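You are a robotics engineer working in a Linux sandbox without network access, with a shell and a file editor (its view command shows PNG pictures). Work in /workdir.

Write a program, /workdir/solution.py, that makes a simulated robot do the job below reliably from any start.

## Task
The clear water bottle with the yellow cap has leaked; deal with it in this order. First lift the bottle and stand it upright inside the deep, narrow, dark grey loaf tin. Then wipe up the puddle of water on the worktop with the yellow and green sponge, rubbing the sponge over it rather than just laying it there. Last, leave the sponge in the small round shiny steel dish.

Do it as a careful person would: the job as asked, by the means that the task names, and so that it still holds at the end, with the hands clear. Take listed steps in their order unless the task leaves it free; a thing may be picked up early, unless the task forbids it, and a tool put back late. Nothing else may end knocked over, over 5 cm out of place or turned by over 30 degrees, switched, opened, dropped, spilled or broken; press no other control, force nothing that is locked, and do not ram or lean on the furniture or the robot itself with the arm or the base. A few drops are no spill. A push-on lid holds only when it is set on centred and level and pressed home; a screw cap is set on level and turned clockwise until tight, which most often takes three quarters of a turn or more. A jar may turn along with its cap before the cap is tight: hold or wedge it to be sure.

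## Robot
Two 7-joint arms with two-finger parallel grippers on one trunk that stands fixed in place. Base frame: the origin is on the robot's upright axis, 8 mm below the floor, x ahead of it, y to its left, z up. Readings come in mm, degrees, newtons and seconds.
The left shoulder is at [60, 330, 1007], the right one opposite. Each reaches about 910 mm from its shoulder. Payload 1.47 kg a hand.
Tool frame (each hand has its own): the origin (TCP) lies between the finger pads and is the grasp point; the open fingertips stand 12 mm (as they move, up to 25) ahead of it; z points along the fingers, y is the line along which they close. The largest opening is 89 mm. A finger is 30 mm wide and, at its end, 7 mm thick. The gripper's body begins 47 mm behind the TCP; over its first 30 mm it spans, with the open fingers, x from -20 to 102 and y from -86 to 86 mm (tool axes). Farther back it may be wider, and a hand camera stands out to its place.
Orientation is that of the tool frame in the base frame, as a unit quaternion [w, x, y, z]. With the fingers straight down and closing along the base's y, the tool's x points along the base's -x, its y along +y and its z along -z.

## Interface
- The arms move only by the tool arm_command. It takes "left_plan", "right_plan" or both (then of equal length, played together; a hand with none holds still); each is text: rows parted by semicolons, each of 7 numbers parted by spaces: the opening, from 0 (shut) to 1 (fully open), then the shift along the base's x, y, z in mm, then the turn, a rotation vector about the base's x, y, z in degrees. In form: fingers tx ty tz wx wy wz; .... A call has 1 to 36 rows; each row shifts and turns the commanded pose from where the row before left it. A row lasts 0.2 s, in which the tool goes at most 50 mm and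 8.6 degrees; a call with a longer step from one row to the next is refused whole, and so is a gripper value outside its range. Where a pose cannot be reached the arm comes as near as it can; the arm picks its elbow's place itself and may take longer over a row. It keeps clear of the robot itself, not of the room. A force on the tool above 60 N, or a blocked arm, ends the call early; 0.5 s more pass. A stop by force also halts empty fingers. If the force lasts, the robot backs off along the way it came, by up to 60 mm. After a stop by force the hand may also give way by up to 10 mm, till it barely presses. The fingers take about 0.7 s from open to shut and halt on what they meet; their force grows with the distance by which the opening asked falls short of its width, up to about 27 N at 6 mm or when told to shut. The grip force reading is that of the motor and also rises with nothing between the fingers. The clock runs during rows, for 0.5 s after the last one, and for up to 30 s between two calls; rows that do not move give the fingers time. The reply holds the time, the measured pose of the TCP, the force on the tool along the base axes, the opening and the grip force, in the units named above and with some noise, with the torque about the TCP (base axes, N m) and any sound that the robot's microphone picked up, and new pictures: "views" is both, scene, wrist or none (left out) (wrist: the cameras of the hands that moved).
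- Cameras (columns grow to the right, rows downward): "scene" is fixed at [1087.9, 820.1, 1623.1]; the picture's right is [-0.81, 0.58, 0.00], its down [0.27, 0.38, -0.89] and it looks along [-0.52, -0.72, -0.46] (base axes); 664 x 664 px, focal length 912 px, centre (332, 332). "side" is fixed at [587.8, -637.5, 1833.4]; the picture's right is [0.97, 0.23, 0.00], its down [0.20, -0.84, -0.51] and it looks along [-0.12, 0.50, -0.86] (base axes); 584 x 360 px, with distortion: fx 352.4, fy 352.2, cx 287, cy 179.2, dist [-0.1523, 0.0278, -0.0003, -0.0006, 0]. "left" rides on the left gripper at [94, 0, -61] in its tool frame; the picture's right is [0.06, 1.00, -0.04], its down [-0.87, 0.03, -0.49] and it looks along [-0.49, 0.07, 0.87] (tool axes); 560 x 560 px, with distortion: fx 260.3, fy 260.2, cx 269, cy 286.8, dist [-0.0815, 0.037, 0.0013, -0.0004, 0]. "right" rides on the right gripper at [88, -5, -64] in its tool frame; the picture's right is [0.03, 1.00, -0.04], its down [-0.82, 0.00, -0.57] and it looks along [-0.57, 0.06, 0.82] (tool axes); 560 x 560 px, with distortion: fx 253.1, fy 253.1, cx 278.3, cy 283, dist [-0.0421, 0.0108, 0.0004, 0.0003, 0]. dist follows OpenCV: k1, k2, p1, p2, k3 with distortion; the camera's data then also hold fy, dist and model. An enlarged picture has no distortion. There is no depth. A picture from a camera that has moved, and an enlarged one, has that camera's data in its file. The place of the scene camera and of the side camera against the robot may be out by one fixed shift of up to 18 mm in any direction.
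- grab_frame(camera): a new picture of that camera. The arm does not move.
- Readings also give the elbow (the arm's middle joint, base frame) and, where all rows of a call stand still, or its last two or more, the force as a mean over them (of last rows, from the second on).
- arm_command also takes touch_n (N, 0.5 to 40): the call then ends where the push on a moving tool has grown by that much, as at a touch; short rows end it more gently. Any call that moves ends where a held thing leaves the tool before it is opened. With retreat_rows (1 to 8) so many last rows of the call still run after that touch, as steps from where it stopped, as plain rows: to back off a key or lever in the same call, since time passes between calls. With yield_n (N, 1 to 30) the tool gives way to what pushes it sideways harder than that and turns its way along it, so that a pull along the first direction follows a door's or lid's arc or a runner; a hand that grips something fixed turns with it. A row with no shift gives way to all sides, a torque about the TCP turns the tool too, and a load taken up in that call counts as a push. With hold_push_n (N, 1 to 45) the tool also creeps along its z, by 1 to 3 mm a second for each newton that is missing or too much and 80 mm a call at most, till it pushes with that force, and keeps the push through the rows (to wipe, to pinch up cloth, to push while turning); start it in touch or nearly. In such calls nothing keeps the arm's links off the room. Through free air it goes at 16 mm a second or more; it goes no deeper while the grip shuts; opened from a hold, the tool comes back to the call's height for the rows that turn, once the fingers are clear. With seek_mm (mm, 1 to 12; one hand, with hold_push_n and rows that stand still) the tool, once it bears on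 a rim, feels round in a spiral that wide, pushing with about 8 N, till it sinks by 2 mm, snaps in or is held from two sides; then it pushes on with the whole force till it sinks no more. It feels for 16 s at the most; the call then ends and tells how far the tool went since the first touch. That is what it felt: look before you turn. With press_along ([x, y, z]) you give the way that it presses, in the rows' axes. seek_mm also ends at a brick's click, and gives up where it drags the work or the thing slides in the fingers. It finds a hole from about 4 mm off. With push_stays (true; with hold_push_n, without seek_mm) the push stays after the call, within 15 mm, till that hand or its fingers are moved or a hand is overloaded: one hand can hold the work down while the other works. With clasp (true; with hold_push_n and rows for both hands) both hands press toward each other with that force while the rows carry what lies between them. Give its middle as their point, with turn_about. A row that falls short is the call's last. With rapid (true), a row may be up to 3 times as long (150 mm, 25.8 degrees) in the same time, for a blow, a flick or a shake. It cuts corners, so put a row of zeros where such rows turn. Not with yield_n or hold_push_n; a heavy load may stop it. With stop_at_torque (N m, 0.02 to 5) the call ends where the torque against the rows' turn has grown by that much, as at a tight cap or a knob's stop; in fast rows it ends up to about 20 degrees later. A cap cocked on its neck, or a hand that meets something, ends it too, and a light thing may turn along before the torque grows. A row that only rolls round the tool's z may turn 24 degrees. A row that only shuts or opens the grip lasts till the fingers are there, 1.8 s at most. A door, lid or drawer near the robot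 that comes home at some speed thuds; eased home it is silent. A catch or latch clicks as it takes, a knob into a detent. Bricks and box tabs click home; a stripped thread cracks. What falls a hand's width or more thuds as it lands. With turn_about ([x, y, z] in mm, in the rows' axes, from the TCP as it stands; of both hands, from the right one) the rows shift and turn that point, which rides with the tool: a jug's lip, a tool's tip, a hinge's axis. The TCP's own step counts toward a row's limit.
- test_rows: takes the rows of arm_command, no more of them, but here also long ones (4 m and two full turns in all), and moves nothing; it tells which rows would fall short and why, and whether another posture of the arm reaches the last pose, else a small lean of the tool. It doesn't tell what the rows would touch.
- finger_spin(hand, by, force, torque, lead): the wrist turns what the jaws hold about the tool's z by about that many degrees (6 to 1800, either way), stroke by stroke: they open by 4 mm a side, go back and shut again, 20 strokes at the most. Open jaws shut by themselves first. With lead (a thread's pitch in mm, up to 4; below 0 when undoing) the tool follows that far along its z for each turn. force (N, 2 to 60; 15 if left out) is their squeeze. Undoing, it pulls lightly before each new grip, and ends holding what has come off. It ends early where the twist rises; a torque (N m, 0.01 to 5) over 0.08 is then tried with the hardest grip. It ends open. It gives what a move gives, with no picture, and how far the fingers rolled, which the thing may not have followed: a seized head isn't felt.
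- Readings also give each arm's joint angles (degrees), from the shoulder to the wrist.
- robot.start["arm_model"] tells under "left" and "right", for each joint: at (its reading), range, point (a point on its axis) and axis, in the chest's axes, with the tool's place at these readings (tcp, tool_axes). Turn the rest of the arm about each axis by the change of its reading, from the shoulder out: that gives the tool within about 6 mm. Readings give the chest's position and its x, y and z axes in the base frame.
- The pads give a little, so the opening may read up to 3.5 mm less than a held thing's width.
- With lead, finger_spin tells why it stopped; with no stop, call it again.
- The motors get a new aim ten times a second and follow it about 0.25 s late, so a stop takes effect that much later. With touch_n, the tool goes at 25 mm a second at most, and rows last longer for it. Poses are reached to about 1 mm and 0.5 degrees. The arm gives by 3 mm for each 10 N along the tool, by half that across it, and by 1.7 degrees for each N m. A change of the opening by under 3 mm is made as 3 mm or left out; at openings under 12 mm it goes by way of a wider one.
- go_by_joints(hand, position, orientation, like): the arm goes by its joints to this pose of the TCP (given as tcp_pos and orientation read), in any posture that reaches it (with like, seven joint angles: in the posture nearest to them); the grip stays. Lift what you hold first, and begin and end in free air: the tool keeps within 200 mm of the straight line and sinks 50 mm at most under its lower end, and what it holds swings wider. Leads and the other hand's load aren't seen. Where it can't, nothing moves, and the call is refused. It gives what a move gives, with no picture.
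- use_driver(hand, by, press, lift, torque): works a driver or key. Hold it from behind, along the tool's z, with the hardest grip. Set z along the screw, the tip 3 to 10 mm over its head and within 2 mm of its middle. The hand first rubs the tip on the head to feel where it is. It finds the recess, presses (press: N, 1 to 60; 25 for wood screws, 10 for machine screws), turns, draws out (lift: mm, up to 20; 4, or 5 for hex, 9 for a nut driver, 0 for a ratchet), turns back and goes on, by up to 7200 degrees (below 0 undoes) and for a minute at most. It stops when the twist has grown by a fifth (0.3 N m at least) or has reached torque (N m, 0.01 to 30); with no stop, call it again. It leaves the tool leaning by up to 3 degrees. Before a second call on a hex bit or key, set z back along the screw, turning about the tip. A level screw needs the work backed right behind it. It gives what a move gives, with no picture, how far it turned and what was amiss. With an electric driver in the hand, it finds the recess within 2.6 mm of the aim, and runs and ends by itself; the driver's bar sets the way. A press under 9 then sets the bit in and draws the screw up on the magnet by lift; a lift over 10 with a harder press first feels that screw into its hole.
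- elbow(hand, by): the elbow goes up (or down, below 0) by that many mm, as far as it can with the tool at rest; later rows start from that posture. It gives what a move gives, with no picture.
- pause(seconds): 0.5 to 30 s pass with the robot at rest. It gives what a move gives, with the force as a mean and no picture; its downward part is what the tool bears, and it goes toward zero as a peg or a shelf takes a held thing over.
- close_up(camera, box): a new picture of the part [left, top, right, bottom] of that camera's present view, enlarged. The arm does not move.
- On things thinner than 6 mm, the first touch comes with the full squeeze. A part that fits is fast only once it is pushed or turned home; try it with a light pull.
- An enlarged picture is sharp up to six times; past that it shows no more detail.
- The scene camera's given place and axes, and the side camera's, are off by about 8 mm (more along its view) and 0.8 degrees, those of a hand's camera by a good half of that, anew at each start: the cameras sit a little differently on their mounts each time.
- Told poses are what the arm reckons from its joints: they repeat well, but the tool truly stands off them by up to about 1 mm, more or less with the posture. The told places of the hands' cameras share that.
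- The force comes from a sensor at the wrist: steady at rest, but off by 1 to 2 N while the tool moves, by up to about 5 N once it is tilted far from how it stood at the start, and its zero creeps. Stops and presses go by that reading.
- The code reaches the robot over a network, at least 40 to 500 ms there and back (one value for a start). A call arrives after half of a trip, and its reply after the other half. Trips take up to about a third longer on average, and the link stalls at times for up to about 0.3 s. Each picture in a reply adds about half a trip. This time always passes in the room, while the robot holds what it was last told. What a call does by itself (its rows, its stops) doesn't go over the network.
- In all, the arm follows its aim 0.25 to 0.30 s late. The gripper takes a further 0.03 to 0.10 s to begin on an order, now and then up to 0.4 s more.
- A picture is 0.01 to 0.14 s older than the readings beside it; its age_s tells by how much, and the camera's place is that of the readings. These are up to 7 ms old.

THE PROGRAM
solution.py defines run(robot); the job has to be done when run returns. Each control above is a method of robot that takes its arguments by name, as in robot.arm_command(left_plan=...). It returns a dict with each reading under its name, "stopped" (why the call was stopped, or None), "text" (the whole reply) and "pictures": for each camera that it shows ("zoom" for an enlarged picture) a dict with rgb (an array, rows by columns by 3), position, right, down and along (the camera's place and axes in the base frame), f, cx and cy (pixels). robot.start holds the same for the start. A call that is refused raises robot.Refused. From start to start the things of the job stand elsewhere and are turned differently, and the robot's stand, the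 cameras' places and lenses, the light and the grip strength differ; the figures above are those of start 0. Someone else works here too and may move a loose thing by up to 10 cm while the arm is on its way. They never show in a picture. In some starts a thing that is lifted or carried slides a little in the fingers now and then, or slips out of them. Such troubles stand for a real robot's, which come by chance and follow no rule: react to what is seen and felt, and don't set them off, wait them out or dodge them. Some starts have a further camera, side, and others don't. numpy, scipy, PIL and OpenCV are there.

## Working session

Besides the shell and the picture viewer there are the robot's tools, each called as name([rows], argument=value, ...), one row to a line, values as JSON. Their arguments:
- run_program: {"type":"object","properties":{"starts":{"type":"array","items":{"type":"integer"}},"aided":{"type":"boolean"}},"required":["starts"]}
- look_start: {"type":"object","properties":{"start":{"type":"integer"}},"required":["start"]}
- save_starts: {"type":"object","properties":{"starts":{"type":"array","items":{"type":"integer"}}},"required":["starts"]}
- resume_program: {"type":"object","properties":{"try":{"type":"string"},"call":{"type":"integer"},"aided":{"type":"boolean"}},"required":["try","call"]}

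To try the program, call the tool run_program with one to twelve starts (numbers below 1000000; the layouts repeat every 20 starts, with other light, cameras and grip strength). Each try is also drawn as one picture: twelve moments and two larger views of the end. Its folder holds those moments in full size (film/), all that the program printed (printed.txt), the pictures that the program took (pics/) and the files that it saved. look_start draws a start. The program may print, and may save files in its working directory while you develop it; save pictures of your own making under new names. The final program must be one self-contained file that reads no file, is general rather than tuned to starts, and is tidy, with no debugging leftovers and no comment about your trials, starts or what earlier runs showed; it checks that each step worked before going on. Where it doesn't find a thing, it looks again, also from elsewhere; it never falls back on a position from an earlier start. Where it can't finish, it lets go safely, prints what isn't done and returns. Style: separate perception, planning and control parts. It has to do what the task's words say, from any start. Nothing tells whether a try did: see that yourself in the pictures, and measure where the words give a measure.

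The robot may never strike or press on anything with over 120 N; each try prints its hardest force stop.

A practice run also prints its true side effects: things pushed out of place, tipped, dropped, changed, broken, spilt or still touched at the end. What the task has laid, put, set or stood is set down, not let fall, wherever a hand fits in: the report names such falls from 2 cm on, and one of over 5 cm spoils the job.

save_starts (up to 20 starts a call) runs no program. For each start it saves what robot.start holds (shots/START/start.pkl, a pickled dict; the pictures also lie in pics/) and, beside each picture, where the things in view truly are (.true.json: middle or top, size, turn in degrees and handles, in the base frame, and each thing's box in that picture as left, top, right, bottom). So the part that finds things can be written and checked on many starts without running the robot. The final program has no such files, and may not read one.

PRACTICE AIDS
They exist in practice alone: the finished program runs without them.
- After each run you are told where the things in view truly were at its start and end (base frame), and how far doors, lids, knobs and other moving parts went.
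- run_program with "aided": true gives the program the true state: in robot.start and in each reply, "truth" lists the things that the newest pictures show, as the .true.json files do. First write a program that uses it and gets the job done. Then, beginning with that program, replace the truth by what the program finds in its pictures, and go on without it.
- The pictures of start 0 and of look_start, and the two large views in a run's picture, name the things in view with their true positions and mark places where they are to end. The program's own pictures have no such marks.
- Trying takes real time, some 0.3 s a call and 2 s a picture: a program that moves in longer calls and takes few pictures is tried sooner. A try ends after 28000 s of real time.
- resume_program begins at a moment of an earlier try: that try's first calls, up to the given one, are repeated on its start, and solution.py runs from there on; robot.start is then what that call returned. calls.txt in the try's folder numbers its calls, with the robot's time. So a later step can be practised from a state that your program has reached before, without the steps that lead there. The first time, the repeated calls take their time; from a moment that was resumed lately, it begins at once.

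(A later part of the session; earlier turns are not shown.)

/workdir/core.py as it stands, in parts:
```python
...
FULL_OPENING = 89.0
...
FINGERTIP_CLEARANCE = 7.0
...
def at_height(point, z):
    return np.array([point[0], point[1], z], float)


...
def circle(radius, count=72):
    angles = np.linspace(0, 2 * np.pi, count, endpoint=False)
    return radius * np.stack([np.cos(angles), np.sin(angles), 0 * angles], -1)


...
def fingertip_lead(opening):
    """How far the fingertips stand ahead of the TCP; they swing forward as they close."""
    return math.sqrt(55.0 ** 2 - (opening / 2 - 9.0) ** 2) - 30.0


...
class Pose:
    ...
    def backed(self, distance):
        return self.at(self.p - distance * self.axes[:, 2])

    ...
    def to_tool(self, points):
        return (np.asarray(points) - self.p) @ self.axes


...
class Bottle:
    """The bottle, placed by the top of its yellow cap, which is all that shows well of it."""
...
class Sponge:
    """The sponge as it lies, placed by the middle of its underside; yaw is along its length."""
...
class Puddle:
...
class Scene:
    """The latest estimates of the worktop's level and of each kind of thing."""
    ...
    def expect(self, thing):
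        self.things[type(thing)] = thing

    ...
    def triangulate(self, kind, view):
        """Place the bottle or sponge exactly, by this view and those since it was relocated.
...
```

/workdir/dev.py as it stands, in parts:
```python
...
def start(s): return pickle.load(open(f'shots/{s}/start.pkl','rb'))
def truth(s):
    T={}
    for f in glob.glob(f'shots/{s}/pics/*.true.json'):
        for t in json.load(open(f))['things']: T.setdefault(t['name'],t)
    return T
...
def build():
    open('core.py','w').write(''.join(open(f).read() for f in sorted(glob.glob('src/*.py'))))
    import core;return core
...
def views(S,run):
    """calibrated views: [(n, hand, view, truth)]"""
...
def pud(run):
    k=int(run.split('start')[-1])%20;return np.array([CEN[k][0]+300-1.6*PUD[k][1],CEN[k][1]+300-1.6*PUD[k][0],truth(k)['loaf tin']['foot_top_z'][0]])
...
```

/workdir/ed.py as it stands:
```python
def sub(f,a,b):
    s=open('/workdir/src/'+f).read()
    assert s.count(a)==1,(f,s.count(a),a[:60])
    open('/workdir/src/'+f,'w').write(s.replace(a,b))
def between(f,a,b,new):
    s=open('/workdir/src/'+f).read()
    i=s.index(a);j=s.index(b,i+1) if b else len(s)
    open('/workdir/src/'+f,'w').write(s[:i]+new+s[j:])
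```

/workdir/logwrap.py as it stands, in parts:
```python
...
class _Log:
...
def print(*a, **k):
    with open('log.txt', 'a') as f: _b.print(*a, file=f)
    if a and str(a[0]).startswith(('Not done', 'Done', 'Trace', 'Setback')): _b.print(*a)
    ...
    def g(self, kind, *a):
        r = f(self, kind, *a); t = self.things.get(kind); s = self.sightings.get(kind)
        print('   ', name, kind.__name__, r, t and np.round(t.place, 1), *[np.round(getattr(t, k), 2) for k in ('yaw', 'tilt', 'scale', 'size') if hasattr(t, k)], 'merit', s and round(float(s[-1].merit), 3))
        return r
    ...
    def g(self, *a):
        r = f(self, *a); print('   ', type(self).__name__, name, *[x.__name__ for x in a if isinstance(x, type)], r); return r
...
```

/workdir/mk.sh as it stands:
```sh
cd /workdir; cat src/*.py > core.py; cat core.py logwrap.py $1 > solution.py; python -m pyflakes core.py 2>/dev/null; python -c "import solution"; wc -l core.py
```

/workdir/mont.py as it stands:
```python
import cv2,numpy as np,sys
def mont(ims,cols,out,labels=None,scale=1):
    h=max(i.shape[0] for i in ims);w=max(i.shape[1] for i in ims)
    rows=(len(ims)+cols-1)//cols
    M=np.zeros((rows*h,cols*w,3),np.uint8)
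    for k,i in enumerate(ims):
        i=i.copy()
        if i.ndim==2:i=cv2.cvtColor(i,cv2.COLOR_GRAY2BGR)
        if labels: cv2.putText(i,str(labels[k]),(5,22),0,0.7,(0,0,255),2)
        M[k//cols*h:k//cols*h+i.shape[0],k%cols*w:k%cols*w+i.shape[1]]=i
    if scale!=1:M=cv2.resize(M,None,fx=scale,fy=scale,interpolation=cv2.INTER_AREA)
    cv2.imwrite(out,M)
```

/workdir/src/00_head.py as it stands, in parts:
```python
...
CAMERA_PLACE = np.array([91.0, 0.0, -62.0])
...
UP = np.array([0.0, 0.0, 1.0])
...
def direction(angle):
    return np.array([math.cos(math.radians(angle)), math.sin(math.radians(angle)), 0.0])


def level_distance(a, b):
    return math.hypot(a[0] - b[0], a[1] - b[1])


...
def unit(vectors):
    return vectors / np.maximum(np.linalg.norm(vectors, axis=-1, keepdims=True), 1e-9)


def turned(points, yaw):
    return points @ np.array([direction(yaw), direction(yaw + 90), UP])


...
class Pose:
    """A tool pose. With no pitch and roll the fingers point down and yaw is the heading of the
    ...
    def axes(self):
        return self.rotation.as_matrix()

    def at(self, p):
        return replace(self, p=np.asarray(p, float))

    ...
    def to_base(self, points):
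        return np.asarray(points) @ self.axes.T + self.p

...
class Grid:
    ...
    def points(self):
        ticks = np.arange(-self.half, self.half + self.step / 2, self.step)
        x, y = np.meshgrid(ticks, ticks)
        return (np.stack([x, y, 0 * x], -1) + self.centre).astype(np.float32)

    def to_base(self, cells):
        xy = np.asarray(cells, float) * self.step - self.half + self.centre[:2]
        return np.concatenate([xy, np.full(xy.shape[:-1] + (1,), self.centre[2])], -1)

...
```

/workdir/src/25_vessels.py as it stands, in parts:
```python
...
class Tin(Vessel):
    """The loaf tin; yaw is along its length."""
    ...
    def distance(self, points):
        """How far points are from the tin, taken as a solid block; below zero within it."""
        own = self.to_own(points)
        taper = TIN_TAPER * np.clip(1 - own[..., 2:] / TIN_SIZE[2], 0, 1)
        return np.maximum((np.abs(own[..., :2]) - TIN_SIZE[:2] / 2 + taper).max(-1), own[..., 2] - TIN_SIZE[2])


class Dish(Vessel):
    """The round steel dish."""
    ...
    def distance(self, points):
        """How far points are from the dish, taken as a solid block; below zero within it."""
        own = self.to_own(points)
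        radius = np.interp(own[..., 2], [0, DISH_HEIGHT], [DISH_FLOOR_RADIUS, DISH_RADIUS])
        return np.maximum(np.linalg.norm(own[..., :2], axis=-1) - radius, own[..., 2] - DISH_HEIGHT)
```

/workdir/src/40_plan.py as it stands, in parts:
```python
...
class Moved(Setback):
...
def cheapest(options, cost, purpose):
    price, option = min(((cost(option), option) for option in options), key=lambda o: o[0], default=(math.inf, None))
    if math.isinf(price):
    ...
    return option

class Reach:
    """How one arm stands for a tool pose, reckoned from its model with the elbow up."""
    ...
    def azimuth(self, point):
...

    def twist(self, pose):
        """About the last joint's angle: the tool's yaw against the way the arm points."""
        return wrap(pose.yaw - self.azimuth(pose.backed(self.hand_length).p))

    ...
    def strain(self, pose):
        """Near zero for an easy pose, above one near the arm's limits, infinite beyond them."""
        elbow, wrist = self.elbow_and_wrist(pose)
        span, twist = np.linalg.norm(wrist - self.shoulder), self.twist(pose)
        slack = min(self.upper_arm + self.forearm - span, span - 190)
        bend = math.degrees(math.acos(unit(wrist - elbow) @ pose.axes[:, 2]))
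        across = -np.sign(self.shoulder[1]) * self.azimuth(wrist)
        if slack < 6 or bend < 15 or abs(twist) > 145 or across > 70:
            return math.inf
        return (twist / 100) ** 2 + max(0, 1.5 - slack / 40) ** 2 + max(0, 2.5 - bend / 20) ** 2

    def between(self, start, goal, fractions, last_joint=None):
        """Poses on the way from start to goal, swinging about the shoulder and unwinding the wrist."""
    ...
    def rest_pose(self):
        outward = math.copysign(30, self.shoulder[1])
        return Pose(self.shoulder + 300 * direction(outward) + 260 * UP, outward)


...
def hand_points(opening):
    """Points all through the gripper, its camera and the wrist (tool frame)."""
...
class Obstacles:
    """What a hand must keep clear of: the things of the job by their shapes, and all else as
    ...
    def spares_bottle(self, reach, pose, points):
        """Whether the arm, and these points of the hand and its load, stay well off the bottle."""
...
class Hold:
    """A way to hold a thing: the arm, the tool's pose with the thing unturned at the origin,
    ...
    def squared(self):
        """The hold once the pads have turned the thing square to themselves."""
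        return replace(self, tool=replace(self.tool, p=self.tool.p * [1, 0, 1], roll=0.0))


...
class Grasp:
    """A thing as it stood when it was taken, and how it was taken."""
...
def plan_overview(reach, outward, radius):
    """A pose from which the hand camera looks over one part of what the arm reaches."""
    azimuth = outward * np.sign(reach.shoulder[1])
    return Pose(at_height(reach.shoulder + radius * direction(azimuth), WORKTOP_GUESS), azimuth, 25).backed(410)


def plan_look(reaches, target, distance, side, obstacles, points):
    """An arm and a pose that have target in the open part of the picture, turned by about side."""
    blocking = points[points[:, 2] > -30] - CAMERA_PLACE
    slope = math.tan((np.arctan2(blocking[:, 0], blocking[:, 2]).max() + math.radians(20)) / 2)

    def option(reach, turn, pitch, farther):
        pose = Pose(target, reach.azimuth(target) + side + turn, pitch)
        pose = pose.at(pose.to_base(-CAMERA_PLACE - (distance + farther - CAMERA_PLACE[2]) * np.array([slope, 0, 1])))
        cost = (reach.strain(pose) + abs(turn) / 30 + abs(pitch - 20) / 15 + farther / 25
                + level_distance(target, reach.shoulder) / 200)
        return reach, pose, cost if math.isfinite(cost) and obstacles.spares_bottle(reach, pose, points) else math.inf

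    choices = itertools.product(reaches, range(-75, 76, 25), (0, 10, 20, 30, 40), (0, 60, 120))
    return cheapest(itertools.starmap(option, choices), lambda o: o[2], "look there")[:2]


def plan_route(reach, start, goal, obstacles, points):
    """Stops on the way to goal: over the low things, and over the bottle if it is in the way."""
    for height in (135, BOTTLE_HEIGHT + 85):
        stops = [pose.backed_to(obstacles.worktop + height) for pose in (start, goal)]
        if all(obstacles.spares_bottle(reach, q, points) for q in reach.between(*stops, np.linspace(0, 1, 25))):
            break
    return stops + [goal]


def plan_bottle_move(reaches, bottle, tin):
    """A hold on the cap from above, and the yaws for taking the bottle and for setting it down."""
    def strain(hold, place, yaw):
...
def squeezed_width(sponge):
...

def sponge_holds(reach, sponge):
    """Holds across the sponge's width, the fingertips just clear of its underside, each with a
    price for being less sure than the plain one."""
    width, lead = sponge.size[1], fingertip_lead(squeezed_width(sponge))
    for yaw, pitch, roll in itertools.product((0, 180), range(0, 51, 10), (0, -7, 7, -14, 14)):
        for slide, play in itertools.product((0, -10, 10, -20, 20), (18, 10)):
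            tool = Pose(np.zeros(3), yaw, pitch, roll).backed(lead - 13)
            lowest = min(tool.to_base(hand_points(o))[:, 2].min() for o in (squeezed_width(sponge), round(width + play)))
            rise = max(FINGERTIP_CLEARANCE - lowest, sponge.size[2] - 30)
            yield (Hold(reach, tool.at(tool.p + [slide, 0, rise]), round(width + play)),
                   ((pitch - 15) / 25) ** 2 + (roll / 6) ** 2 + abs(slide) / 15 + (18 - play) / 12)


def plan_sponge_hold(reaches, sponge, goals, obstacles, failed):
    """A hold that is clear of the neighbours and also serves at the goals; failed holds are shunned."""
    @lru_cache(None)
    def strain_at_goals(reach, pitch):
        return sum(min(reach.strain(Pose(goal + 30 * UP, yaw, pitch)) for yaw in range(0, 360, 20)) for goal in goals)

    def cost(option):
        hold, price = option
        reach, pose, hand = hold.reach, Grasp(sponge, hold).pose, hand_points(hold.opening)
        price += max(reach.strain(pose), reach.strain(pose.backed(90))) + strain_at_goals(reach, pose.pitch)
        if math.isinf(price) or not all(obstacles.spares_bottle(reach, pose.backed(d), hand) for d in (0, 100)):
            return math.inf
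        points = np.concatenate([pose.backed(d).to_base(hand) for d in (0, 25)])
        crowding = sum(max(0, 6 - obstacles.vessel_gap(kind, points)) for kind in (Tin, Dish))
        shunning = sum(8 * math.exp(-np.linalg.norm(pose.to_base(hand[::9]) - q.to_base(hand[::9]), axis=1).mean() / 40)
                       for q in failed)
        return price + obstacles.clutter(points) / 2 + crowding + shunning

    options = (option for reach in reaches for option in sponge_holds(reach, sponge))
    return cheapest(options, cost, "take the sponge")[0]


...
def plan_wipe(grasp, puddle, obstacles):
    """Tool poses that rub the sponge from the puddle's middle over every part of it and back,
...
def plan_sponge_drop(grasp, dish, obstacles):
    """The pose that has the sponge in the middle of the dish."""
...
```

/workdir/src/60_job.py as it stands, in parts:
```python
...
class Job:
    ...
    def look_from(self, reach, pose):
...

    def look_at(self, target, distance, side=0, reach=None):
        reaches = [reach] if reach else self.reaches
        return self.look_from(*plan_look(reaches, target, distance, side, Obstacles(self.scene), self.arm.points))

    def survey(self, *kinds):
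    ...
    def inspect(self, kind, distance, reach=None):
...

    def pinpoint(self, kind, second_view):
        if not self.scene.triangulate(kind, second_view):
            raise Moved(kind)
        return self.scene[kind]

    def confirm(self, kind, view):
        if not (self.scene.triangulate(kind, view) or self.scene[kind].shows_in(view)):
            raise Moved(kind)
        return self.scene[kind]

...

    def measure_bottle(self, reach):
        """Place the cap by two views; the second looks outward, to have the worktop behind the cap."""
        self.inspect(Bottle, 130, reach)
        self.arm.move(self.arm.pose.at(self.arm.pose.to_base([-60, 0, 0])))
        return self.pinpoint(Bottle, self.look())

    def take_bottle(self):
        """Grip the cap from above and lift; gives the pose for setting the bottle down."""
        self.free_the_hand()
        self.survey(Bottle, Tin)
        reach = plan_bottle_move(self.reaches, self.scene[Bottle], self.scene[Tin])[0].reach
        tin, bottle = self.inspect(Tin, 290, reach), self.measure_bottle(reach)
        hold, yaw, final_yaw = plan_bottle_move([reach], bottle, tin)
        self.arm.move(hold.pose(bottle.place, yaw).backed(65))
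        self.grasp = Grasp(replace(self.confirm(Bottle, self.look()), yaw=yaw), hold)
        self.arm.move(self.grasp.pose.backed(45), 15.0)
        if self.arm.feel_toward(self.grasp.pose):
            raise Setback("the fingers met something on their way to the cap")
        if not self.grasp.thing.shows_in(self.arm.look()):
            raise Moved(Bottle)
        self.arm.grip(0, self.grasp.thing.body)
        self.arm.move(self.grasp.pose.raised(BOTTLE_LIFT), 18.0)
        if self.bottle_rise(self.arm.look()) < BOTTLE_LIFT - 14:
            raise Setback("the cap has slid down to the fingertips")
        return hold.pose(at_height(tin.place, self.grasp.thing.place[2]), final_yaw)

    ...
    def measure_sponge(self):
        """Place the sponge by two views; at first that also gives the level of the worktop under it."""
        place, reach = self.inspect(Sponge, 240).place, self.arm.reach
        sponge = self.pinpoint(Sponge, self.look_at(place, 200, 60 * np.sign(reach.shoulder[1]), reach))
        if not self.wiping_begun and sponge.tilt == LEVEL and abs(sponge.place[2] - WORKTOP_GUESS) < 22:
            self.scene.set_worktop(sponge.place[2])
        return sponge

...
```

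```bash
cd /workdir && export OMP_NUM_THREADS=1 OPENBLAS_NUM_THREADS=1 && cp -r src src_v2 && python - <<'E'
from ed import *
between('40_plan.py','def plan_look(','def plan_route(','''def plan_look(reaches, target, distance, side, obstacles, points, other_eye=None):
    """An arm and a pose that have target in the open part of the picture, turned by about side.
    For depth, it is seen from another direction than from other_eye."""
    blocking = points[points[:, 2] > -30] - CAMERA_PLACE
    slope = math.tan((np.arctan2(blocking[:, 0], blocking[:, 2]).max() + math.radians(20)) / 2)

    def option(reach, turn, pitch, farther):
        sight = (distance + farther - CAMERA_PLACE[2]) * np.array([slope, 0, 1])
        pose = Pose(target, reach.azimuth(target) + side + turn, pitch)
        pose = pose.at(pose.to_base(-CAMERA_PLACE - sight))
        cost = (reach.strain(pose) + abs(turn) / 30 + abs(pitch - 20) / 15 + farther / 25
                + level_distance(target, reach.shoulder) / 200)
        if other_eye is not None:
            cost += max(0, 19 - angle_between(pose.axes @ sight, target - other_eye)) / 2
        return reach, pose, cost if math.isfinite(cost) and obstacles.spares_bottle(reach, pose, points) else math.inf

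    choices = itertools.product(reaches, range(-75, 76, 25), range(-10, 51, 10), (0, 60, 120))
    return cheapest(itertools.starmap(option, choices), lambda o: o[2], "look there")[:2]


''')
sub('00_head.py','''def turned(points, yaw):''','''def angle_between(a, b):
    return math.degrees(math.atan2(np.linalg.norm(np.cross(a, b)), a @ b))


def turned(points, yaw):''')
sub('40_plan.py','bend = math.degrees(math.acos(unit(wrist - elbow) @ pose.axes[:, 2]))','bend = angle_between(wrist - elbow, pose.axes[:, 2])')
sub('60_job.py','''    def look_at(self, target, distance, side=0, reach=None):
        reaches = [reach] if reach else self.reaches
        return self.look_from(*plan_look(reaches, target, distance, side, Obstacles(self.scene), self.arm.points))
''','''    def look_at(self, target, distance, side=0, reach=None, other_eye=None):
        reaches, obstacles = [reach] if reach else self.reaches, Obstacles(self.scene)
        return self.look_from(*plan_look(reaches, target, distance, side, obstacles, self.arm.points, other_eye))
''')
between('60_job.py','    def pinpoint(','    def confirm(','''    def pinpoint(self, kind, distance, side, reach=None):
        """Place the bottle or the sponge by two close views, the second one turned by about side."""
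        place = self.inspect(kind, distance, reach).place
        view = self.look_at(place, distance, side, self.arm.reach, self.scene.views[-1].position)
        if not self.scene.triangulate(kind, view):
            raise Moved(kind)
        return self.scene[kind]

''')
between('60_job.py','    def measure_bottle(','    def take_bottle(','')
sub('60_job.py','self.measure_bottle(reach)','self.pinpoint(Bottle, 130, 0, reach)')
sub('60_job.py','''        """Place the sponge by two views; at first that also gives the level of the worktop under it."""
        place, reach = self.inspect(Sponge, 240).place, self.arm.reach
        sponge = self.pinpoint(Sponge, self.look_at(place, 200, 60 * np.sign(reach.shoulder[1]), reach))
''','''        """Place the sponge; at first that also gives the level of the worktop under it."""
        sponge = self.pinpoint(Sponge, 220, 50)
''')
sub('40_plan.py','''turned by about side.
    For depth''','''turned outward by about side.
    For depth''')
sub('40_plan.py','reach.azimuth(target) + side + turn, pitch)','reach.azimuth(target) + reach.outward(side + turn), pitch)')
sub('40_plan.py','''    def twist(self, pose):''','''    def outward(self, angle):
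        """The turn about the upright that goes by this angle away from the other arm."""
        return angle * np.sign(self.shoulder[1])

    def twist(self, pose):''')
sub('40_plan.py','across = -np.sign(self.shoulder[1]) * self.azimuth(wrist)','across = -self.outward(self.azimuth(wrist))')
sub('40_plan.py','''        outward = math.copysign(30, self.shoulder[1])
        return Pose(self.shoulder + 300 * direction(outward) + 260 * UP, outward)''','''        return Pose(self.shoulder + 300 * direction(self.outward(30)) + 260 * UP, self.outward(30))''')
sub('40_plan.py','azimuth = outward * np.sign(reach.shoulder[1])','azimuth = reach.outward(outward)')
E
grep -h "triangulate Sponge\|relocate Sponge" runs/011_start44/log.txt runs/011_start47/log.txt runs/011_start50/log.txt | head -20; sed -n 1,80p runs/011_start50/log.txt | cut -c1-170
```

```text
    relocate Sponge True [523.5 690.8 915.6] 46.53 [94.57 64.64 32.04] merit 0.028
    triangulate Sponge True [523.  690.5 917.4] 46.37 [94.22 64.13 32.04] merit 0.029
    triangulate Sponge True [523.  690.2 919.8] 46.28 [93.47 63.64 32.04] merit 0.031
    relocate Sponge True [406.9 491.2 920.3] 41.61 [96.03 65.91 32.05] merit 0.02
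    triangulate Sponge True [405.8 491.2 926.6] 43.96 [93.95 64.21 32.05] merit 0.019
    triangulate Sponge True [406.2 491.5 921. ] 43.76 [94.65 64.98 32.  ] merit 0.018
    relocate Sponge True [407.5 491.1 920.3] 42.37 [96.47 65.81 32.05] merit 0.02
    triangulate Sponge True [406.  491.  929.2] 43.99 [92.97 64.09 32.06] merit 0.018
    triangulate Sponge True [406.6 491.8 920.2] 44.13 [95.18 65.64 32.01] merit 0.019
    relocate Sponge True [407.4 491.1 920.4] 41.72 [95.8  66.23 32.05] merit 0.018
    triangulate Sponge True [406.1 491.1 928.8] 44.31 [93.34 63.99 32.06] merit 0.018
    triangulate Sponge True [406.4 491.9 920.9] 44.21 [95.06 65.37 32.01] merit 0.019
    relocate Sponge True [407.6 490.9 920.2] 42.43 [95.49 66.08 32.05] merit 0.019
    triangulate Sponge True [405.9 490.7 931.8] 44.15 [91.76 63.56 32.06] merit 0.018
    triangulate Sponge True [406.5 491.8 921.4] 44.06 [94.74 65.2  32.02] merit 0.02
    relocate Sponge True [407.4 491.4 920.4] 41.56 [95.82 66.34 32.05] merit 0.019
    triangulate Sponge True [405.9 491.2 928.8] 43.86 [92.98 64.4  32.06] merit 0.018
    triangulate Sponge True [406.4 491.8 920.5] 44.12 [95.04 65.56 32.01] merit 0.019
    relocate Sponge True [751.  139.9 914.9] 159.93 [93.76 64.14 32.03] merit 0.03
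    triangulate Sponge True [750.5 139.3 913.9] 159.75 [94.13 64.07 32.03] merit 0.031
# 1 6.9 l [319.6, 480.4, 1266.7] ypr 30 -0 -0 F [-0.1, -0.1, -0.1] o 88.8 0.1 J -9 -21 -13 85 -4 115 6 
# 2 12.5 r [419.0, -253.8, 1285.5] ypr 12 25 -0 F [-0.9, 1.8, -0.4] o 88.8 0.0 J 31 -30 -10 99 -9 85 7 
# 3 grab_frame right
# 4 16.3 r [319.6, -480.2, 1267.8] ypr -30 0 0 F [0.1, 0.0, 0.0] o 88.8 0.1 J 15 -25 -26 85 -12 116 15 
# 5 18.9 l [418.8, 252.1, 1285.7] ypr -12 25 0 F [0.1, 0.1, 0.1] o 88.8 0.0 J 6 -30 3 100 2 85 -2 
# 6 19.9 l [419.0, 254.8, 1285.2] ypr -12 25 -0 F [0.3, -0.1, -0.2] o 88.8 0.2 J 6 -30 3 100 2 85 -2 
# 7 grab_frame left
    search Bottle None [ 455.2 -396.3 1112. ] 0.0 1.01 merit 0.042
    search Tin None [ 528.9 -179.3  914. ] 172.0 0.98 merit 0.212
    search Sponge None [823.1  46.2 913.2] 104.23 [91.51 62.94 31.89] merit 0.028
    search Puddle None [526.1   5.7 914. ] merit 0.038
    search Dish None None merit None
# 8 28.6 l [319.0, 480.0, 1267.2] ypr 30 0 -0 F [0.3, -0.3, -0.2] o 88.8 0.1 J -9 -21 -12 86 -5 115 6 
# 9 31.6 r [424.9, -212.1, 1182.7] ypr 18 20 0 F [-0.7, 1.4, -0.3] o 88.8 0.1 J 32 -31 -9 116 -7 75 6 
# 10 grab_frame right
    relocate Tin True [ 525.7 -178.5  914. ] 172.72 0.99 merit 0.218
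# 11 35.2 r [367.9, -382.3, 1217.7] ypr -9 20 0 F [-0.6, 1.6, 0.0] o 88.8 0.0 J 20 -43 -14 115 -15 87 15 
# 12 grab_frame right
    relocate Bottle True [ 454.  -398.4 1111.8] 0.0 1.0 merit 0.054
# 13 37.5 r [312.2, -373.4, 1196.6] ypr -9 20 0 F [-0.2, 1.7, -0.2] o 88.8 0.1 J 18 -54 -10 124 -15 90 17 
# 14 grab_frame right
    triangulate Bottle True [ 454.2 -399.2 1107.8] 0.0 1.04 merit 0.045
# 15 40.6 r [438.2, -394.7, 1163.3] ypr -15 15 0 F [-0.1, 1.1, -0.1] o 88.8 0.0 J 19 -30 -19 115 -14 79 17 
# 16 grab_frame right
    triangulate Bottle True [ 454.8 -399.5 1106.4] 0.0 1.02 merit 0.047
# 17 42.8 r [443.0, -396.0, 1142.0] ypr -15 15 -1 F [-0.3, 1.2, 0.1] o 88.8 0.0 J 19 -30 -19 118 -14 76 17 
# 18 45.5 r [455.0, -399.2, 1097.5] ypr -15 15 0 F [-0.2, 1.0, 0.3] o 88.8 0.1 J 20 -29 -22 125 -15 68 18 touch_n 
# 19 grab_frame right
# 20 47.9 r [454.9, -399.3, 1097.8] ypr -15 15 0 F [-0.2, 0.9, 0.1] o 30.0 27.2 J 19 -29 -22 125 -15 68 18 
# 21 50.3 r [455.9, -399.2, 1196.6] ypr -15 15 0 F [-0.2, 1.1, -4.2] o 30.0 27.3 J 20 -25 -20 105 -12 83 15 
#    -> water bottle [455.0, -399.0, 1111.0] -142.0 0
# 22 grab_frame right
    Job bottle_rise 98.20089832563144
Trace tin carry
Trace lie [-7. 69.  0.]
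# 23 54.5 r [518.5, -108.7, 1195.9] ypr 15 15 0 F [-0.5, 1.1, -4.3] o 30.0 28.1 J 33 -2 -6 85 -3 82 12 
#    -> water bottle [517.0, -108.0, 1111.0] -112.0 0
# 24 grab_frame right
    relocate Tin True [ 526.4 -180.1  914. ] 171.92 0.99 merit 0.209
# 25 57.8 r [525.7, -181.1, 1196.6] ypr 15 15 -0 F [-0.5, 1.2, -4.4] o 30.0 28.0 J 29 -6 -10 91 -2 80 4 
#    -> water bottle [525.0, -181.0, 1111.0] -112.0 0
# 26 grab_frame right
    relocate Tin True [ 525.8 -178.5  914. ] 171.83 1.0 merit 0.179
# 27 65.8 r [526.2, -181.1, 1097.4] ypr 15 15 -0 F [-0.5, 1.1, -2.8] o 30.0 27.5 J 28 -10 -9 111 -3 63 4 touch_n stopped in row 31 (right hand): the force on the tool cha
#    -> water bottle [526.0, -181.0, 1012.0] -112.0 0
# 28 grab_frame right
    Scene stands Tin True
    Job bottle_rise -0.9991016743683758
# 29 68.2 r [525.7, -180.8, 1097.5] ypr 15 15 -0 F [-0.4, 0.9, 0.0] o 88.8 0.0 J 28 -10 -9 111 -3 63 4 
# 30 70.2 r [525.8, -180.5, 1147.6] ypr 15 15 0 F [-0.6, 1.0, -0.2] o 88.8 0.1 J 28 -9 -9 102 -2 71 4 
# 31 72.1 r [441.6, -208.3, 1212.2] ypr 18 20 0 F [-0.7, 1.4, -0.3] o 88.8 0.1 J 27 -26 -6 108 -4 78 3 
# 32 grab_frame right
    relocate Bottle True [ 524.7 -181.1 1113.7] 0.0 1.01 merit 0.05
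    Tin shows_in True
# 33 75.6 r [320.1, -479.6, 1266.4] ypr -30 -0 -0 F [0.1, 0.2, 0.1] o 88.8 0.1 J 9 -23 -23 85 -10 116 12 
# 34 79.6 l [439.7, 65.4, 1152.2] ypr -35 20 0 F [0.1, 0.3, 0.1] o 88.8 0.1 J 16 -18 15 111 6 67 -4 
# 35 grab_frame left
    relocate Puddle True [525.3   4.7 914. ] merit 0.042
# 36 82.2 l [474.8, 39.2, 1285.9] ypr -35 25 0 F [0.1, 0.1, -0.1] o 88.8 0.2 J 16 -4 17 77 2 82 -1 
# 37 grab_frame left
# 38 87.6 l [320.5, 479.7, 1266.5] ypr 30 0 -0 F [0.1, 0.2, 0.0] o 88.8 0.0 J -10 -21 -12 86 -4 114 6 
# 39 91.9 r [475.0, -39.2, 1286.3] ypr 35 25 0 F [-1.4, 1.6, -0.5] o 88.8 0.2 J 32 -4 1 77 0 81 0 
# 40 grab_frame right
    search Dish None [447.2 150.6 914. ] 0.0 1.0 merit 0.206
# 41 97.2 r [319.6, -481.2, 1267.0] ypr -30 0 0 F [0.1, 0.0, 0.2] o 88.8 0.0 J 8 -23 -23 85 -10 116 12 
# 42 100.3 l [351.8, 194.8, 1152.7] ypr -25 20 0 F [0.0, 0.4, -0.1] o 88.8 0.0 J 12 -45 7 129 7 75 -7 
# 43 grab_frame left
    relocate Dish True [445.9 151.  914. ] 0.0 1.01 merit 0.197
# 44 104.4 l [692.7, 95.0, 1109.9] ypr -20 30 -0 F [-0.2, 0.3, 0.2] o 88.8 0.1 J 10 17 12 83 -5 49 3 
# 45 grab_frame left
    relocate Sponge True [821.5  46.  913.6] 102.99 [93.32 61.67 31.93] merit 0.023
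# 46 107.7 l [699.4, 14.5, 1071.4] ypr 15 30 0 F [0.3, 0.5, 0.0] o 88.8 0.0 J 31 33 1 62 -25 65 54 
# 47 grab_frame left
    triangulate Sponge True [821.   46.6 914.4] 103.97 [93.49 61.87 31.86] merit 0.029
    relocate Tin True [ 525.8 -178.5  914.4] 171.83 1.0 merit 0.178
    relocate Dish True [447.1 151.7 914.4] 0.0 1.0 merit 0.195
    relocate Puddle True [525.1   4.9 914.4] merit 0.041
# 48 114.0 l [781.9, 149.5, 1048.9] ypr -76 40 7 F [0.0, 0.0, 0.2] o 88.8 0.2 J -15 48 40 53 6 62 -72 
# 49 115.0 l [791.9, 126.6, 1021.7] ypr -76 40 7 F [0.2, 0.5, 0.3] o 88.8 0.1 J -11 51 39 52 4 59 -71 
# 50 grab_frame left
```

```bash
cd /workdir && export OMP_NUM_THREADS=1 OPENBLAS_NUM_THREADS=1 && python - <<'E'
from ed import *
between('40_plan.py','def sponge_holds(','def plan_sponge_hold(','''def sponge_holds(reach, sponge):
    """Holds across the sponge's width, the fingertips just clear of its underside, each with a
    price for being less sure than the plain one."""
    squeezed = squeezed_width(sponge)
    square = itertools.product((0,), (0, -10, 10, -20, 20), (18, 10))
    for skew, slide, play in (*square, (-16, 0, 26), (16, 0, 26)):
        opening = round(min(sponge.size[1] + play, FULL_OPENING))
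        for yaw, pitch, roll in itertools.product((0, 180), range(0, 51, 10), range(-21, 22, 7)):
            tool = Pose(np.zeros(3), yaw + skew, pitch, roll).backed(fingertip_lead(squeezed) - 13)
            lowest = min(tool.to_base(hand_points(o))[:, 2].min() for o in (squeezed, opening))
            rise = max(FINGERTIP_CLEARANCE - lowest, sponge.size[2] - 30)
            price = ((pitch - 15) / 25) ** 2 + (roll / 6) ** 2 + abs(skew) / 4 + abs(slide) / 15 + abs(play - 18) / 12
            yield Hold(reach, tool.at(tool.p + [slide, 0, rise]), opening), price


''')
sub('40_plan.py','''        return replace(self, tool=replace(self.tool, p=self.tool.p * [1, 0, 1], roll=0.0))''',
'''        return replace(self, tool=Pose(self.tool.p * [1, 0, 1], 180 * round(self.tool.yaw / 180), self.tool.pitch))''')
E
cat > t_plan.py <<'E'
from dev import *
import time
S=build();rnd=np.random.default_rng(int(sys.argv[1]))
class Ob(S.Obstacles):
    def clutter(s,p): return 0*p[...,0,0]
def eye(q): return q.to_base(S.CAMERA_PLACE)
A=[];n=0
for k in range(int(sys.argv[1])%2,20,2):
    st=start(k);T=truth(k);R=[S.Reach(st,h) for h in('left','right')];z=T['loaf tin']['foot_top_z'][0]
    for shift,mv in ((0,None),(-100,None),(0,'b'),(0,'t'),(0,'s'),(0,'s'),(0,'d'),(-100,'d')):
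        def P(n,key,zz):
            d=100*S.direction(rnd.uniform(-180,180)) if key==mv else 0
            return np.array([*T[n]['centre'][:2],zz])+[shift,0,0]+d
        sc=S.Scene();sc.worktop=z
        b=S.Bottle(P('water bottle','b',z+198));t=S.Tin(P('loaf tin','t',z),T['loaf tin']['yaw']);d=S.Dish(P('steel parts dish','d',z))
        sp=S.Sponge(P('sponge','s',z),rnd.uniform(0,180),S.SPONGE_SIZE);pu=S.Puddle(pud('start%d'%k)+[shift,0,0]+S.circle(1,100)*[31,43,0])
        for x in (b,t,d,sp,pu): sc.expect(x)
        o='';n+=1
        try:
            h,y1,y2=S.plan_bottle_move(R,b,t);o+='B %s %d '%(h.reach.hand[0],h.tool.pitch)
            hp=S.hand_points(89)
            S.plan_look([h.reach],t.place,290,0,Ob(sc),hp);r,q=S.plan_look([h.reach],b.place,130,0,Ob(sc),hp)
            r,q2=S.plan_look([h.reach],b.place,130,0,Ob(sc),hp,eye(q));ab=S.angle_between(eye(q)-b.place,eye(q2)-b.place);pb=q2.pitch
            sc.expect(S.Bottle(S.at_height(t.place,z+198)));ob=Ob(sc)
            for x in (pu,d): S.plan_look(R,x.place,260,0,ob,hp)
            r,q=S.plan_look(R,sp.place,220,0,ob,hp);r,q2=S.plan_look([r],sp.place,220,50,ob,hp,eye(q))
            ang=S.angle_between(eye(q)-sp.place,eye(q2)-sp.place);o+='base %.0f %.0f '%(ab,ang);A.append((ab,pb,ang,q.pitch,q2.pitch,q2.p[2]-z))
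            h=S.plan_sponge_hold(R,sp,[pu.place,d.place],ob,[]);g=S.Grasp(sp,h);o+='S %s %d %d %d '%(h.reach.hand[0],h.tool.yaw,h.tool.pitch,h.tool.roll)
            w=S.plan_wipe(g,pu,ob);pts=np.concatenate([S.hand_points(44),g.pose.to_tool(sp.solid)])
            gaps=[min(x.distance(q.to_base(pts)).min() for q in w) for x in(t,d)]
            o+='gaps %.0f %.0f '%tuple(gaps)
            S.plan_look([h.reach],pu.place,210,0,ob,pts);S.plan_look([h.reach],d.place,190,0,ob,pts)
            S.plan_sponge_drop(g,d,ob)
            if (min(gaps)<-3 and mv not in ('t','d')) or min(ang,ab)<12 or abs(h.tool.roll)>7 or h.tool.yaw%180: print(k,shift,mv,o,sp.place[:2].round())
        except (S.Setback,AssertionError) as e: print(k,shift,mv,o,'FAIL',e,sp.place[:2].round(),round(sp.yaw))
print(n,np.percentile(A,[0,10,50,90,100],axis=0))
E
python -c "from dev import *;build()"; (python t_plan.py 0 > o1 2>&1 & python t_plan.py 1 > o2 2>&1; wait); cat o1 o2; nproc; free -m
```

```text
10 0 t B r 15 base 20 20 S l 196 30 21 gaps 5 15  [820.  45.]
10 0 d B r 15 base 20 20 S l 196 50 7 gaps 41 26  [820.  45.]
12 0 None B r 15 base 20 21 S l 180 10 14 gaps 8 70  [762.  76.]
80 [[ 20.    0.   18.3  20.    0.  121.1]
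 [ 20.    0.   18.3  20.    0.  151.5]
 [ 20.   40.   23.1  20.   40.  151.5]
 [ 20.   40.   23.1  20.   40.  220. ]
 [ 20.   40.   23.1  30.   50.  220. ]]
1 0 t B r 15 base 20 23 S l 196 50 7 gaps 134 13  [793. 120.]
3 0 None B r 15 base 20 23 S r 0 30 -14 gaps 14 13  [782.  65.]
3 0 b B r 15 base 20 23 S l 196 50 7 gaps 38 8  [782.  65.]
11 0 b B r 15 base 20 23 S l 180 10 14 gaps 32 111  [778. 121.]
13 0 d B r 15 base 20 23 S l 180 10 14 gaps 38 -7  [730.  80.]
17 0 s B r 15 base 20 23 S l 0 10 -14 gaps 28 11  [786. 241.]
80 [[ 20.    0.   18.3  20.    0.  121.1]
 [ 20.    0.   20.9  20.   40.  151.5]
 [ 20.    0.   23.1  20.   40.  151.5]
 [ 20.   40.   23.1  20.   40.  151.5]
 [ 20.   40.   23.1  30.   50.  220. ]]
1
               total        used        free      shared  buff/cache   available
Mem:            3984         344        3489          13         374        3640
Swap:              0           0           0
```

```bash
cd /workdir && export OMP_NUM_THREADS=1 OPENBLAS_NUM_THREADS=1 && python - <<'E'
from ed import *
sub('40_plan.py','abs(pitch - 20) / 15 + farther','abs(pitch - 23) / 15 + farther')
sub('40_plan.py','range(-10, 51, 10), (0, 60','range(0, 51, 10), (0, 60')
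E
cat > x_force.py <<'E'


def _prelude(robot):
    import random
    global sponge_holds
    old = sponge_holds
    mode = random.Random(str(robot.start['left_tcp_pos']) + str(robot.start['pictures']['left']['f'])).choice(['skew', 'skew50', 'roll14', 'roll21', 'skewroll'])
    print('Trace mode ' + mode)
    def sponge_holds(reach, sponge):
        for h, p in old(reach, sponge):
            sk, ro = h.tool.yaw % 180 != 0, abs(h.tool.roll)
            ok = {'skew': sk, 'skew50': sk and h.tool.pitch == 50, 'roll14': ro == 14, 'roll21': ro == 21, 'skewroll': sk and ro == 14 and h.tool.pitch >= 30}[mode]
            yield h, p + 100 * (not ok)
E
sh mk.sh x_force.py
```

```text
1548 core.py
```

run_program(starts=[60,61,62,63,65,66,69,72,74,77], aided=true)

```text
start 60: the program ran to its end; ended at 348 s after 157 calls; force stops 0; side effects: sponge was laid on the spill, not wiped over it; picture: runs/012_start60/film.png
truly, at the start (base frame, mm): water bottle middle [544.0, -491.0, 1021.0], turned 51.0 degrees; loaf tin middle [559.0, -154.0, 956.0], turned -1.0 degrees; sponge middle [743.0, 88.0, 939.0]; steel parts dish middle [569.0, 178.0, 938.0], turned 178.0 degrees
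truly, at the end (base frame, mm): water bottle middle [561.0, -154.0, 1020.0], turned 81.0 degrees; loaf tin middle [559.0, -154.0, 956.0], turned -1.0 degrees; sponge middle [668.0, -38.0, 939.0]; steel parts dish middle [569.0, 178.0, 938.0], turned 178.0 degrees; baking tray middle [533.0, -473.0, 932.0], turned -95.0 degrees; lid middle [561.0, -154.0, 1112.0], turned 81.0 degrees
truly, parts that move: multimeter dial turns from 0 (shut) to 120 (open) degrees: 0 at the start, 0 to 0 on the way, 0 at the end
Trace mode roll21
Setback: it slipped out of the fingers
Setback: it slipped out of the fingers
Setback: it slipped out of the fingers
Setback: it slipped out of the fingers
Setback: it slipped out of the fingers
Setback: it slipped out of the fingers
Not done: wipe up the puddle; leave the sponge in the dish; see that the bottle still stands in the tin

start 61: the program ran to its end; ended at 289 s after 94 calls; force stops 0; side effects: none; picture: runs/012_start61/film.png
truly, at the start (base frame, mm): water bottle middle [607.0, -290.0, 1005.0], turned 172.0 degrees; loaf tin middle [544.0, -111.0, 942.0], turned 12.0 degrees; sponge middle [793.0, 120.0, 926.0]; steel parts dish middle [539.0, 288.0, 925.0], turned 126.0 degrees; baking tray middle [554.0, -423.0, 919.0], turned -91.0 degrees; lid middle [607.0, -290.0, 1094.0], turned 172.0 degrees
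truly, at the end (base frame, mm): water bottle middle [545.0, -110.0, 1005.0], turned -158.0 degrees; loaf tin middle [544.0, -111.0, 942.0], turned 12.0 degrees; sponge middle [542.0, 285.0, 930.0]; steel parts dish middle [539.0, 288.0, 925.0], turned 126.0 degrees; baking tray middle [554.0, -423.0, 919.0], turned -91.0 degrees
truly, parts that move: multimeter dial turns from 0 (shut) to 120 (open) degrees: 0 at the start, 0 to 0 on the way, 0 at the end
Trace mode skew50
Done.

start 62: the program ran to its end; ended at 258 s after 85 calls; force stops 0; side effects: none; picture: runs/012_start62/film.png
truly, at the start (base frame, mm): water bottle middle [455.0, -511.0, 1018.0], turned -132.0 degrees; loaf tin middle [547.0, -137.0, 950.0], turned -13.0 degrees; sponge middle [716.0, 114.0, 931.0]; steel parts dish middle [545.0, 294.0, 931.0], turned 86.0 degrees; lid middle [455.0, -511.0, 1114.0], turned -132.0 degrees
truly, at the end (base frame, mm): water bottle middle [548.0, -136.0, 1018.0], turned -87.0 degrees; loaf tin middle [547.0, -137.0, 950.0], turned -13.0 degrees; sponge middle [547.0, 296.0, 935.0]; steel parts dish middle [545.0, 294.0, 931.0], turned 86.0 degrees; baking tray middle [545.0, -458.0, 925.0], turned -90.0 degrees; lid middle [548.0, -136.0, 1114.0], turned -87.0 degrees
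truly, parts that move: multimeter dial turns from 0 (shut) to 120 (open) degrees: 0 at the start, 0 to 0 on the way, 0 at the end; spare pack release button turns from 0 (shut) to 14 (open) degrees: -0 at the start, -0 to -0 on the way, -0 at the end
Trace mode skew50
Done.

start 63: the program ran to its end; ended at 315 s after 116 calls; force stops 0; side effects: none; picture: runs/012_start63/film.png
truly, at the start (base frame, mm): water bottle middle [468.0, -534.0, 1010.0], turned -90.0 degrees; loaf tin middle [565.0, -179.0, 944.0], turned -1.0 degrees; sponge middle [782.0, 65.0, 927.0]; steel parts dish middle [554.0, 175.0, 926.0], turned 41.0 degrees
truly, at the end (base frame, mm): water bottle middle [564.0, -179.0, 1010.0], turned -43.0 degrees; loaf tin middle [565.0, -179.0, 944.0], turned -1.0 degrees; sponge middle [555.0, 172.0, 931.0]; steel parts dish middle [555.0, 177.0, 926.0], turned 41.0 degrees; baking tray middle [551.0, -495.0, 920.0], turned -92.0 degrees; lid middle [564.0, -179.0, 1103.0], turned -43.0 degrees
truly, parts that move: tool drawer slides from 0 (shut) to 400 (open) mm: 0 at the start, 0 to 0 on the way, 0 at the end; multimeter dial turns from 0 (shut) to 120 (open) degrees: 0 at the start, 0 to 0 on the way, 0 at the end; spares drawer slides from 0 (shut) to 400 (open) mm: 0 at the start, 0 to 0 on the way, 0 at the end
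Trace mode roll21
Setback: the cap has slid down to the fingertips
Done.

start 65: the program ran to its end; ended at 311 s after 102 calls; force stops 0; side effects: none; picture: runs/012_start65/film.png
truly, at the start (base frame, mm): water bottle middle [559.0, -403.0, 1016.0], turned 127.0 degrees; loaf tin middle [457.0, -117.0, 952.0], turned -162.0 degrees; sponge middle [690.0, 152.0, 935.0]; steel parts dish middle [482.0, 392.0, 935.0], turned 63.0 degrees; lid middle [559.0, -403.0, 1106.0], turned 127.0 degrees
truly, at the end (base frame, mm): water bottle middle [457.0, -116.0, 1015.0], turned 168.0 degrees; loaf tin middle [457.0, -117.0, 952.0], turned -162.0 degrees; sponge middle [481.0, 391.0, 939.0]; steel parts dish middle [482.0, 392.0, 935.0], turned 63.0 degrees; baking tray middle [502.0, -424.0, 928.0], turned -89.0 degrees; lid middle [457.0, -116.0, 1105.0], turned 168.0 degrees
truly, parts that move: multimeter dial turns from 0 (shut) to 120 (open) degrees: 0 at the start, 0 to 0 on the way, 0 at the end
Trace mode skew
Setback: it slipped out of the fingers
Done.

start 66: the program ran to its end; ended at 264 s after 88 calls; force stops 0; side effects: none; picture: runs/012_start66/film.png
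truly, at the start (base frame, mm): water bottle middle [527.0, -446.0, 1009.0], turned -172.0 degrees; loaf tin middle [506.0, -169.0, 943.0], turned 158.0 degrees; sponge middle [653.0, 84.0, 924.0]; steel parts dish middle [493.0, 174.0, 924.0], turned 80.0 degrees; lid middle [527.0, -446.0, 1104.0], turned -172.0 degrees
truly, at the end (base frame, mm): water bottle middle [506.0, -166.0, 1010.0], turned -143.0 degrees; loaf tin middle [506.0, -169.0, 943.0], turned 158.0 degrees; sponge middle [492.0, 175.0, 928.0]; steel parts dish middle [493.0, 174.0, 924.0], turned 80.0 degrees; lid middle [506.0, -166.0, 1104.0], turned -143.0 degrees; baking tray middle [509.0, -469.0, 916.0], turned -94.0 degrees
truly, parts that move: multimeter dial turns from 0 (shut) to 120 (open) degrees: 0 at the start, 0 to 0 on the way, 0 at the end; spare pack release button turns from 0 (shut) to 14 (open) degrees: -0 at the start, -0 to -0 on the way, -0 at the end
Trace mode skew
Done.

start 69: the program ran to its end; ended at 282 s after 88 calls; force stops 0; side effects: none; picture: runs/012_start69/film.png
truly, at the start (base frame, mm): water bottle middle [461.0, -322.0, 1017.0], turned -46.0 degrees; loaf tin middle [533.0, -96.0, 949.0], turned 19.0 degrees; sponge middle [736.0, 138.0, 931.0]; steel parts dish middle [524.0, 234.0, 930.0], turned 4.0 degrees; lid middle [461.0, -322.0, 1113.0], turned -46.0 degrees
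truly, at the end (base frame, mm): water bottle middle [533.0, -96.0, 1017.0], turned -16.0 degrees; loaf tin middle [533.0, -96.0, 949.0], turned 19.0 degrees; sponge middle [528.0, 232.0, 935.0]; steel parts dish middle [524.0, 234.0, 930.0], turned 4.0 degrees; baking tray middle [548.0, -413.0, 924.0], turned -87.0 degrees
truly, parts that move: multimeter dial turns from 0 (shut) to 120 (open) degrees: 0 at the start, 0 to 0 on the way, 0 at the end; spares drawer slides from 0 (shut) to 400 (open) mm: 0 at the start, 0 to 0 on the way, 0 at the end
Trace mode skew50
Done.

start 72: the program ran to its end; ended at 255 s after 85 calls; force stops 0; side effects: none; picture: runs/012_start72/film.png
truly, at the start (base frame, mm): water bottle middle [481.0, -523.0, 1016.0], turned 155.0 degrees; loaf tin middle [524.0, -98.0, 952.0], turned -8.0 degrees; sponge middle [762.0, 76.0, 935.0]; steel parts dish middle [515.0, 268.0, 935.0], turned 16.0 degrees
truly, at the end (base frame, mm): water bottle middle [526.0, -96.0, 1016.0], turned -145.0 degrees; loaf tin middle [524.0, -98.0, 952.0], turned -8.0 degrees; sponge middle [512.0, 282.0, 943.0]; steel parts dish middle [515.0, 268.0, 935.0], turned 16.0 degrees; baking tray middle [553.0, -451.0, 929.0], turned -91.0 degrees
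truly, parts that move: multimeter dial turns from 0 (shut) to 120 (open) degrees: 0 at the start, 0 to 0 on the way, 0 at the end
Trace mode roll14
Done.

start 74: the program ran to its end; ended at 301 s after 140 calls; force stops 0; side effects: sponge was dropped, not set down; sponge was laid on the spill, not wiped over it; sponge was let fall 7 cm into its place; picture: runs/012_start74/film.png
truly, at the start (base frame, mm): water bottle middle [544.0, -348.0, 1004.0], turned -49.0 degrees; loaf tin middle [507.0, -61.0, 939.0], turned -2.0 degrees; sponge middle [590.0, 181.0, 923.0]; steel parts dish middle [412.0, 373.0, 923.0], turned -68.0 degrees; lid middle [544.0, -348.0, 1093.0], turned -49.0 degrees
truly, at the end (base frame, mm): water bottle middle [507.0, -59.0, 1003.0], turned -20.0 degrees; loaf tin middle [507.0, -61.0, 939.0], turned -2.0 degrees; sponge middle [527.0, 135.0, 923.0]; steel parts dish middle [412.0, 373.0, 923.0], turned -68.0 degrees; baking tray middle [537.0, -380.0, 916.0], turned -84.0 degrees
truly, parts that move: multimeter dial turns from 0 (shut) to 120 (open) degrees: 0 at the start, 0 to 0 on the way, 0 at the end
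Trace mode roll21
Setback: it slipped out of the fingers
Setback: it slipped out of the fingers
Setback: it slipped out of the fingers
Setback: it slipped out of the fingers
Setback: it slipped out of the fingers
Setback: it slipped out of the fingers
Not done: wipe up the puddle; leave the sponge in the dish; see that the bottle still stands in the tin

start 77: the program ran to its end; ended at 257 s after 87 calls; force stops 0; side effects: none; picture: runs/012_start77/film.png
truly, at the start (base frame, mm): water bottle middle [539.0, -451.0, 1018.0], turned 130.0 degrees; loaf tin middle [566.0, -127.0, 952.0], turned 1.0 degrees; sponge middle [735.0, 155.0, 935.0]; steel parts dish middle [534.0, 222.0, 934.0], turned -100.0 degrees; lid middle [539.0, -451.0, 1111.0], turned 130.0 degrees
truly, at the end (base frame, mm): water bottle middle [566.0, -126.0, 1018.0], turned 160.0 degrees; loaf tin middle [566.0, -127.0, 952.0], turned 1.0 degrees; sponge middle [535.0, 219.0, 939.0]; steel parts dish middle [534.0, 222.0, 934.0], turned -100.0 degrees; baking tray middle [558.0, -421.0, 928.0], turned -89.0 degrees
truly, parts that move: multimeter dial turns from 0 (shut) to 120 (open) degrees: 0 at the start, 0 to 0 on the way, 0 at the end
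Trace mode skewroll
Done.
```

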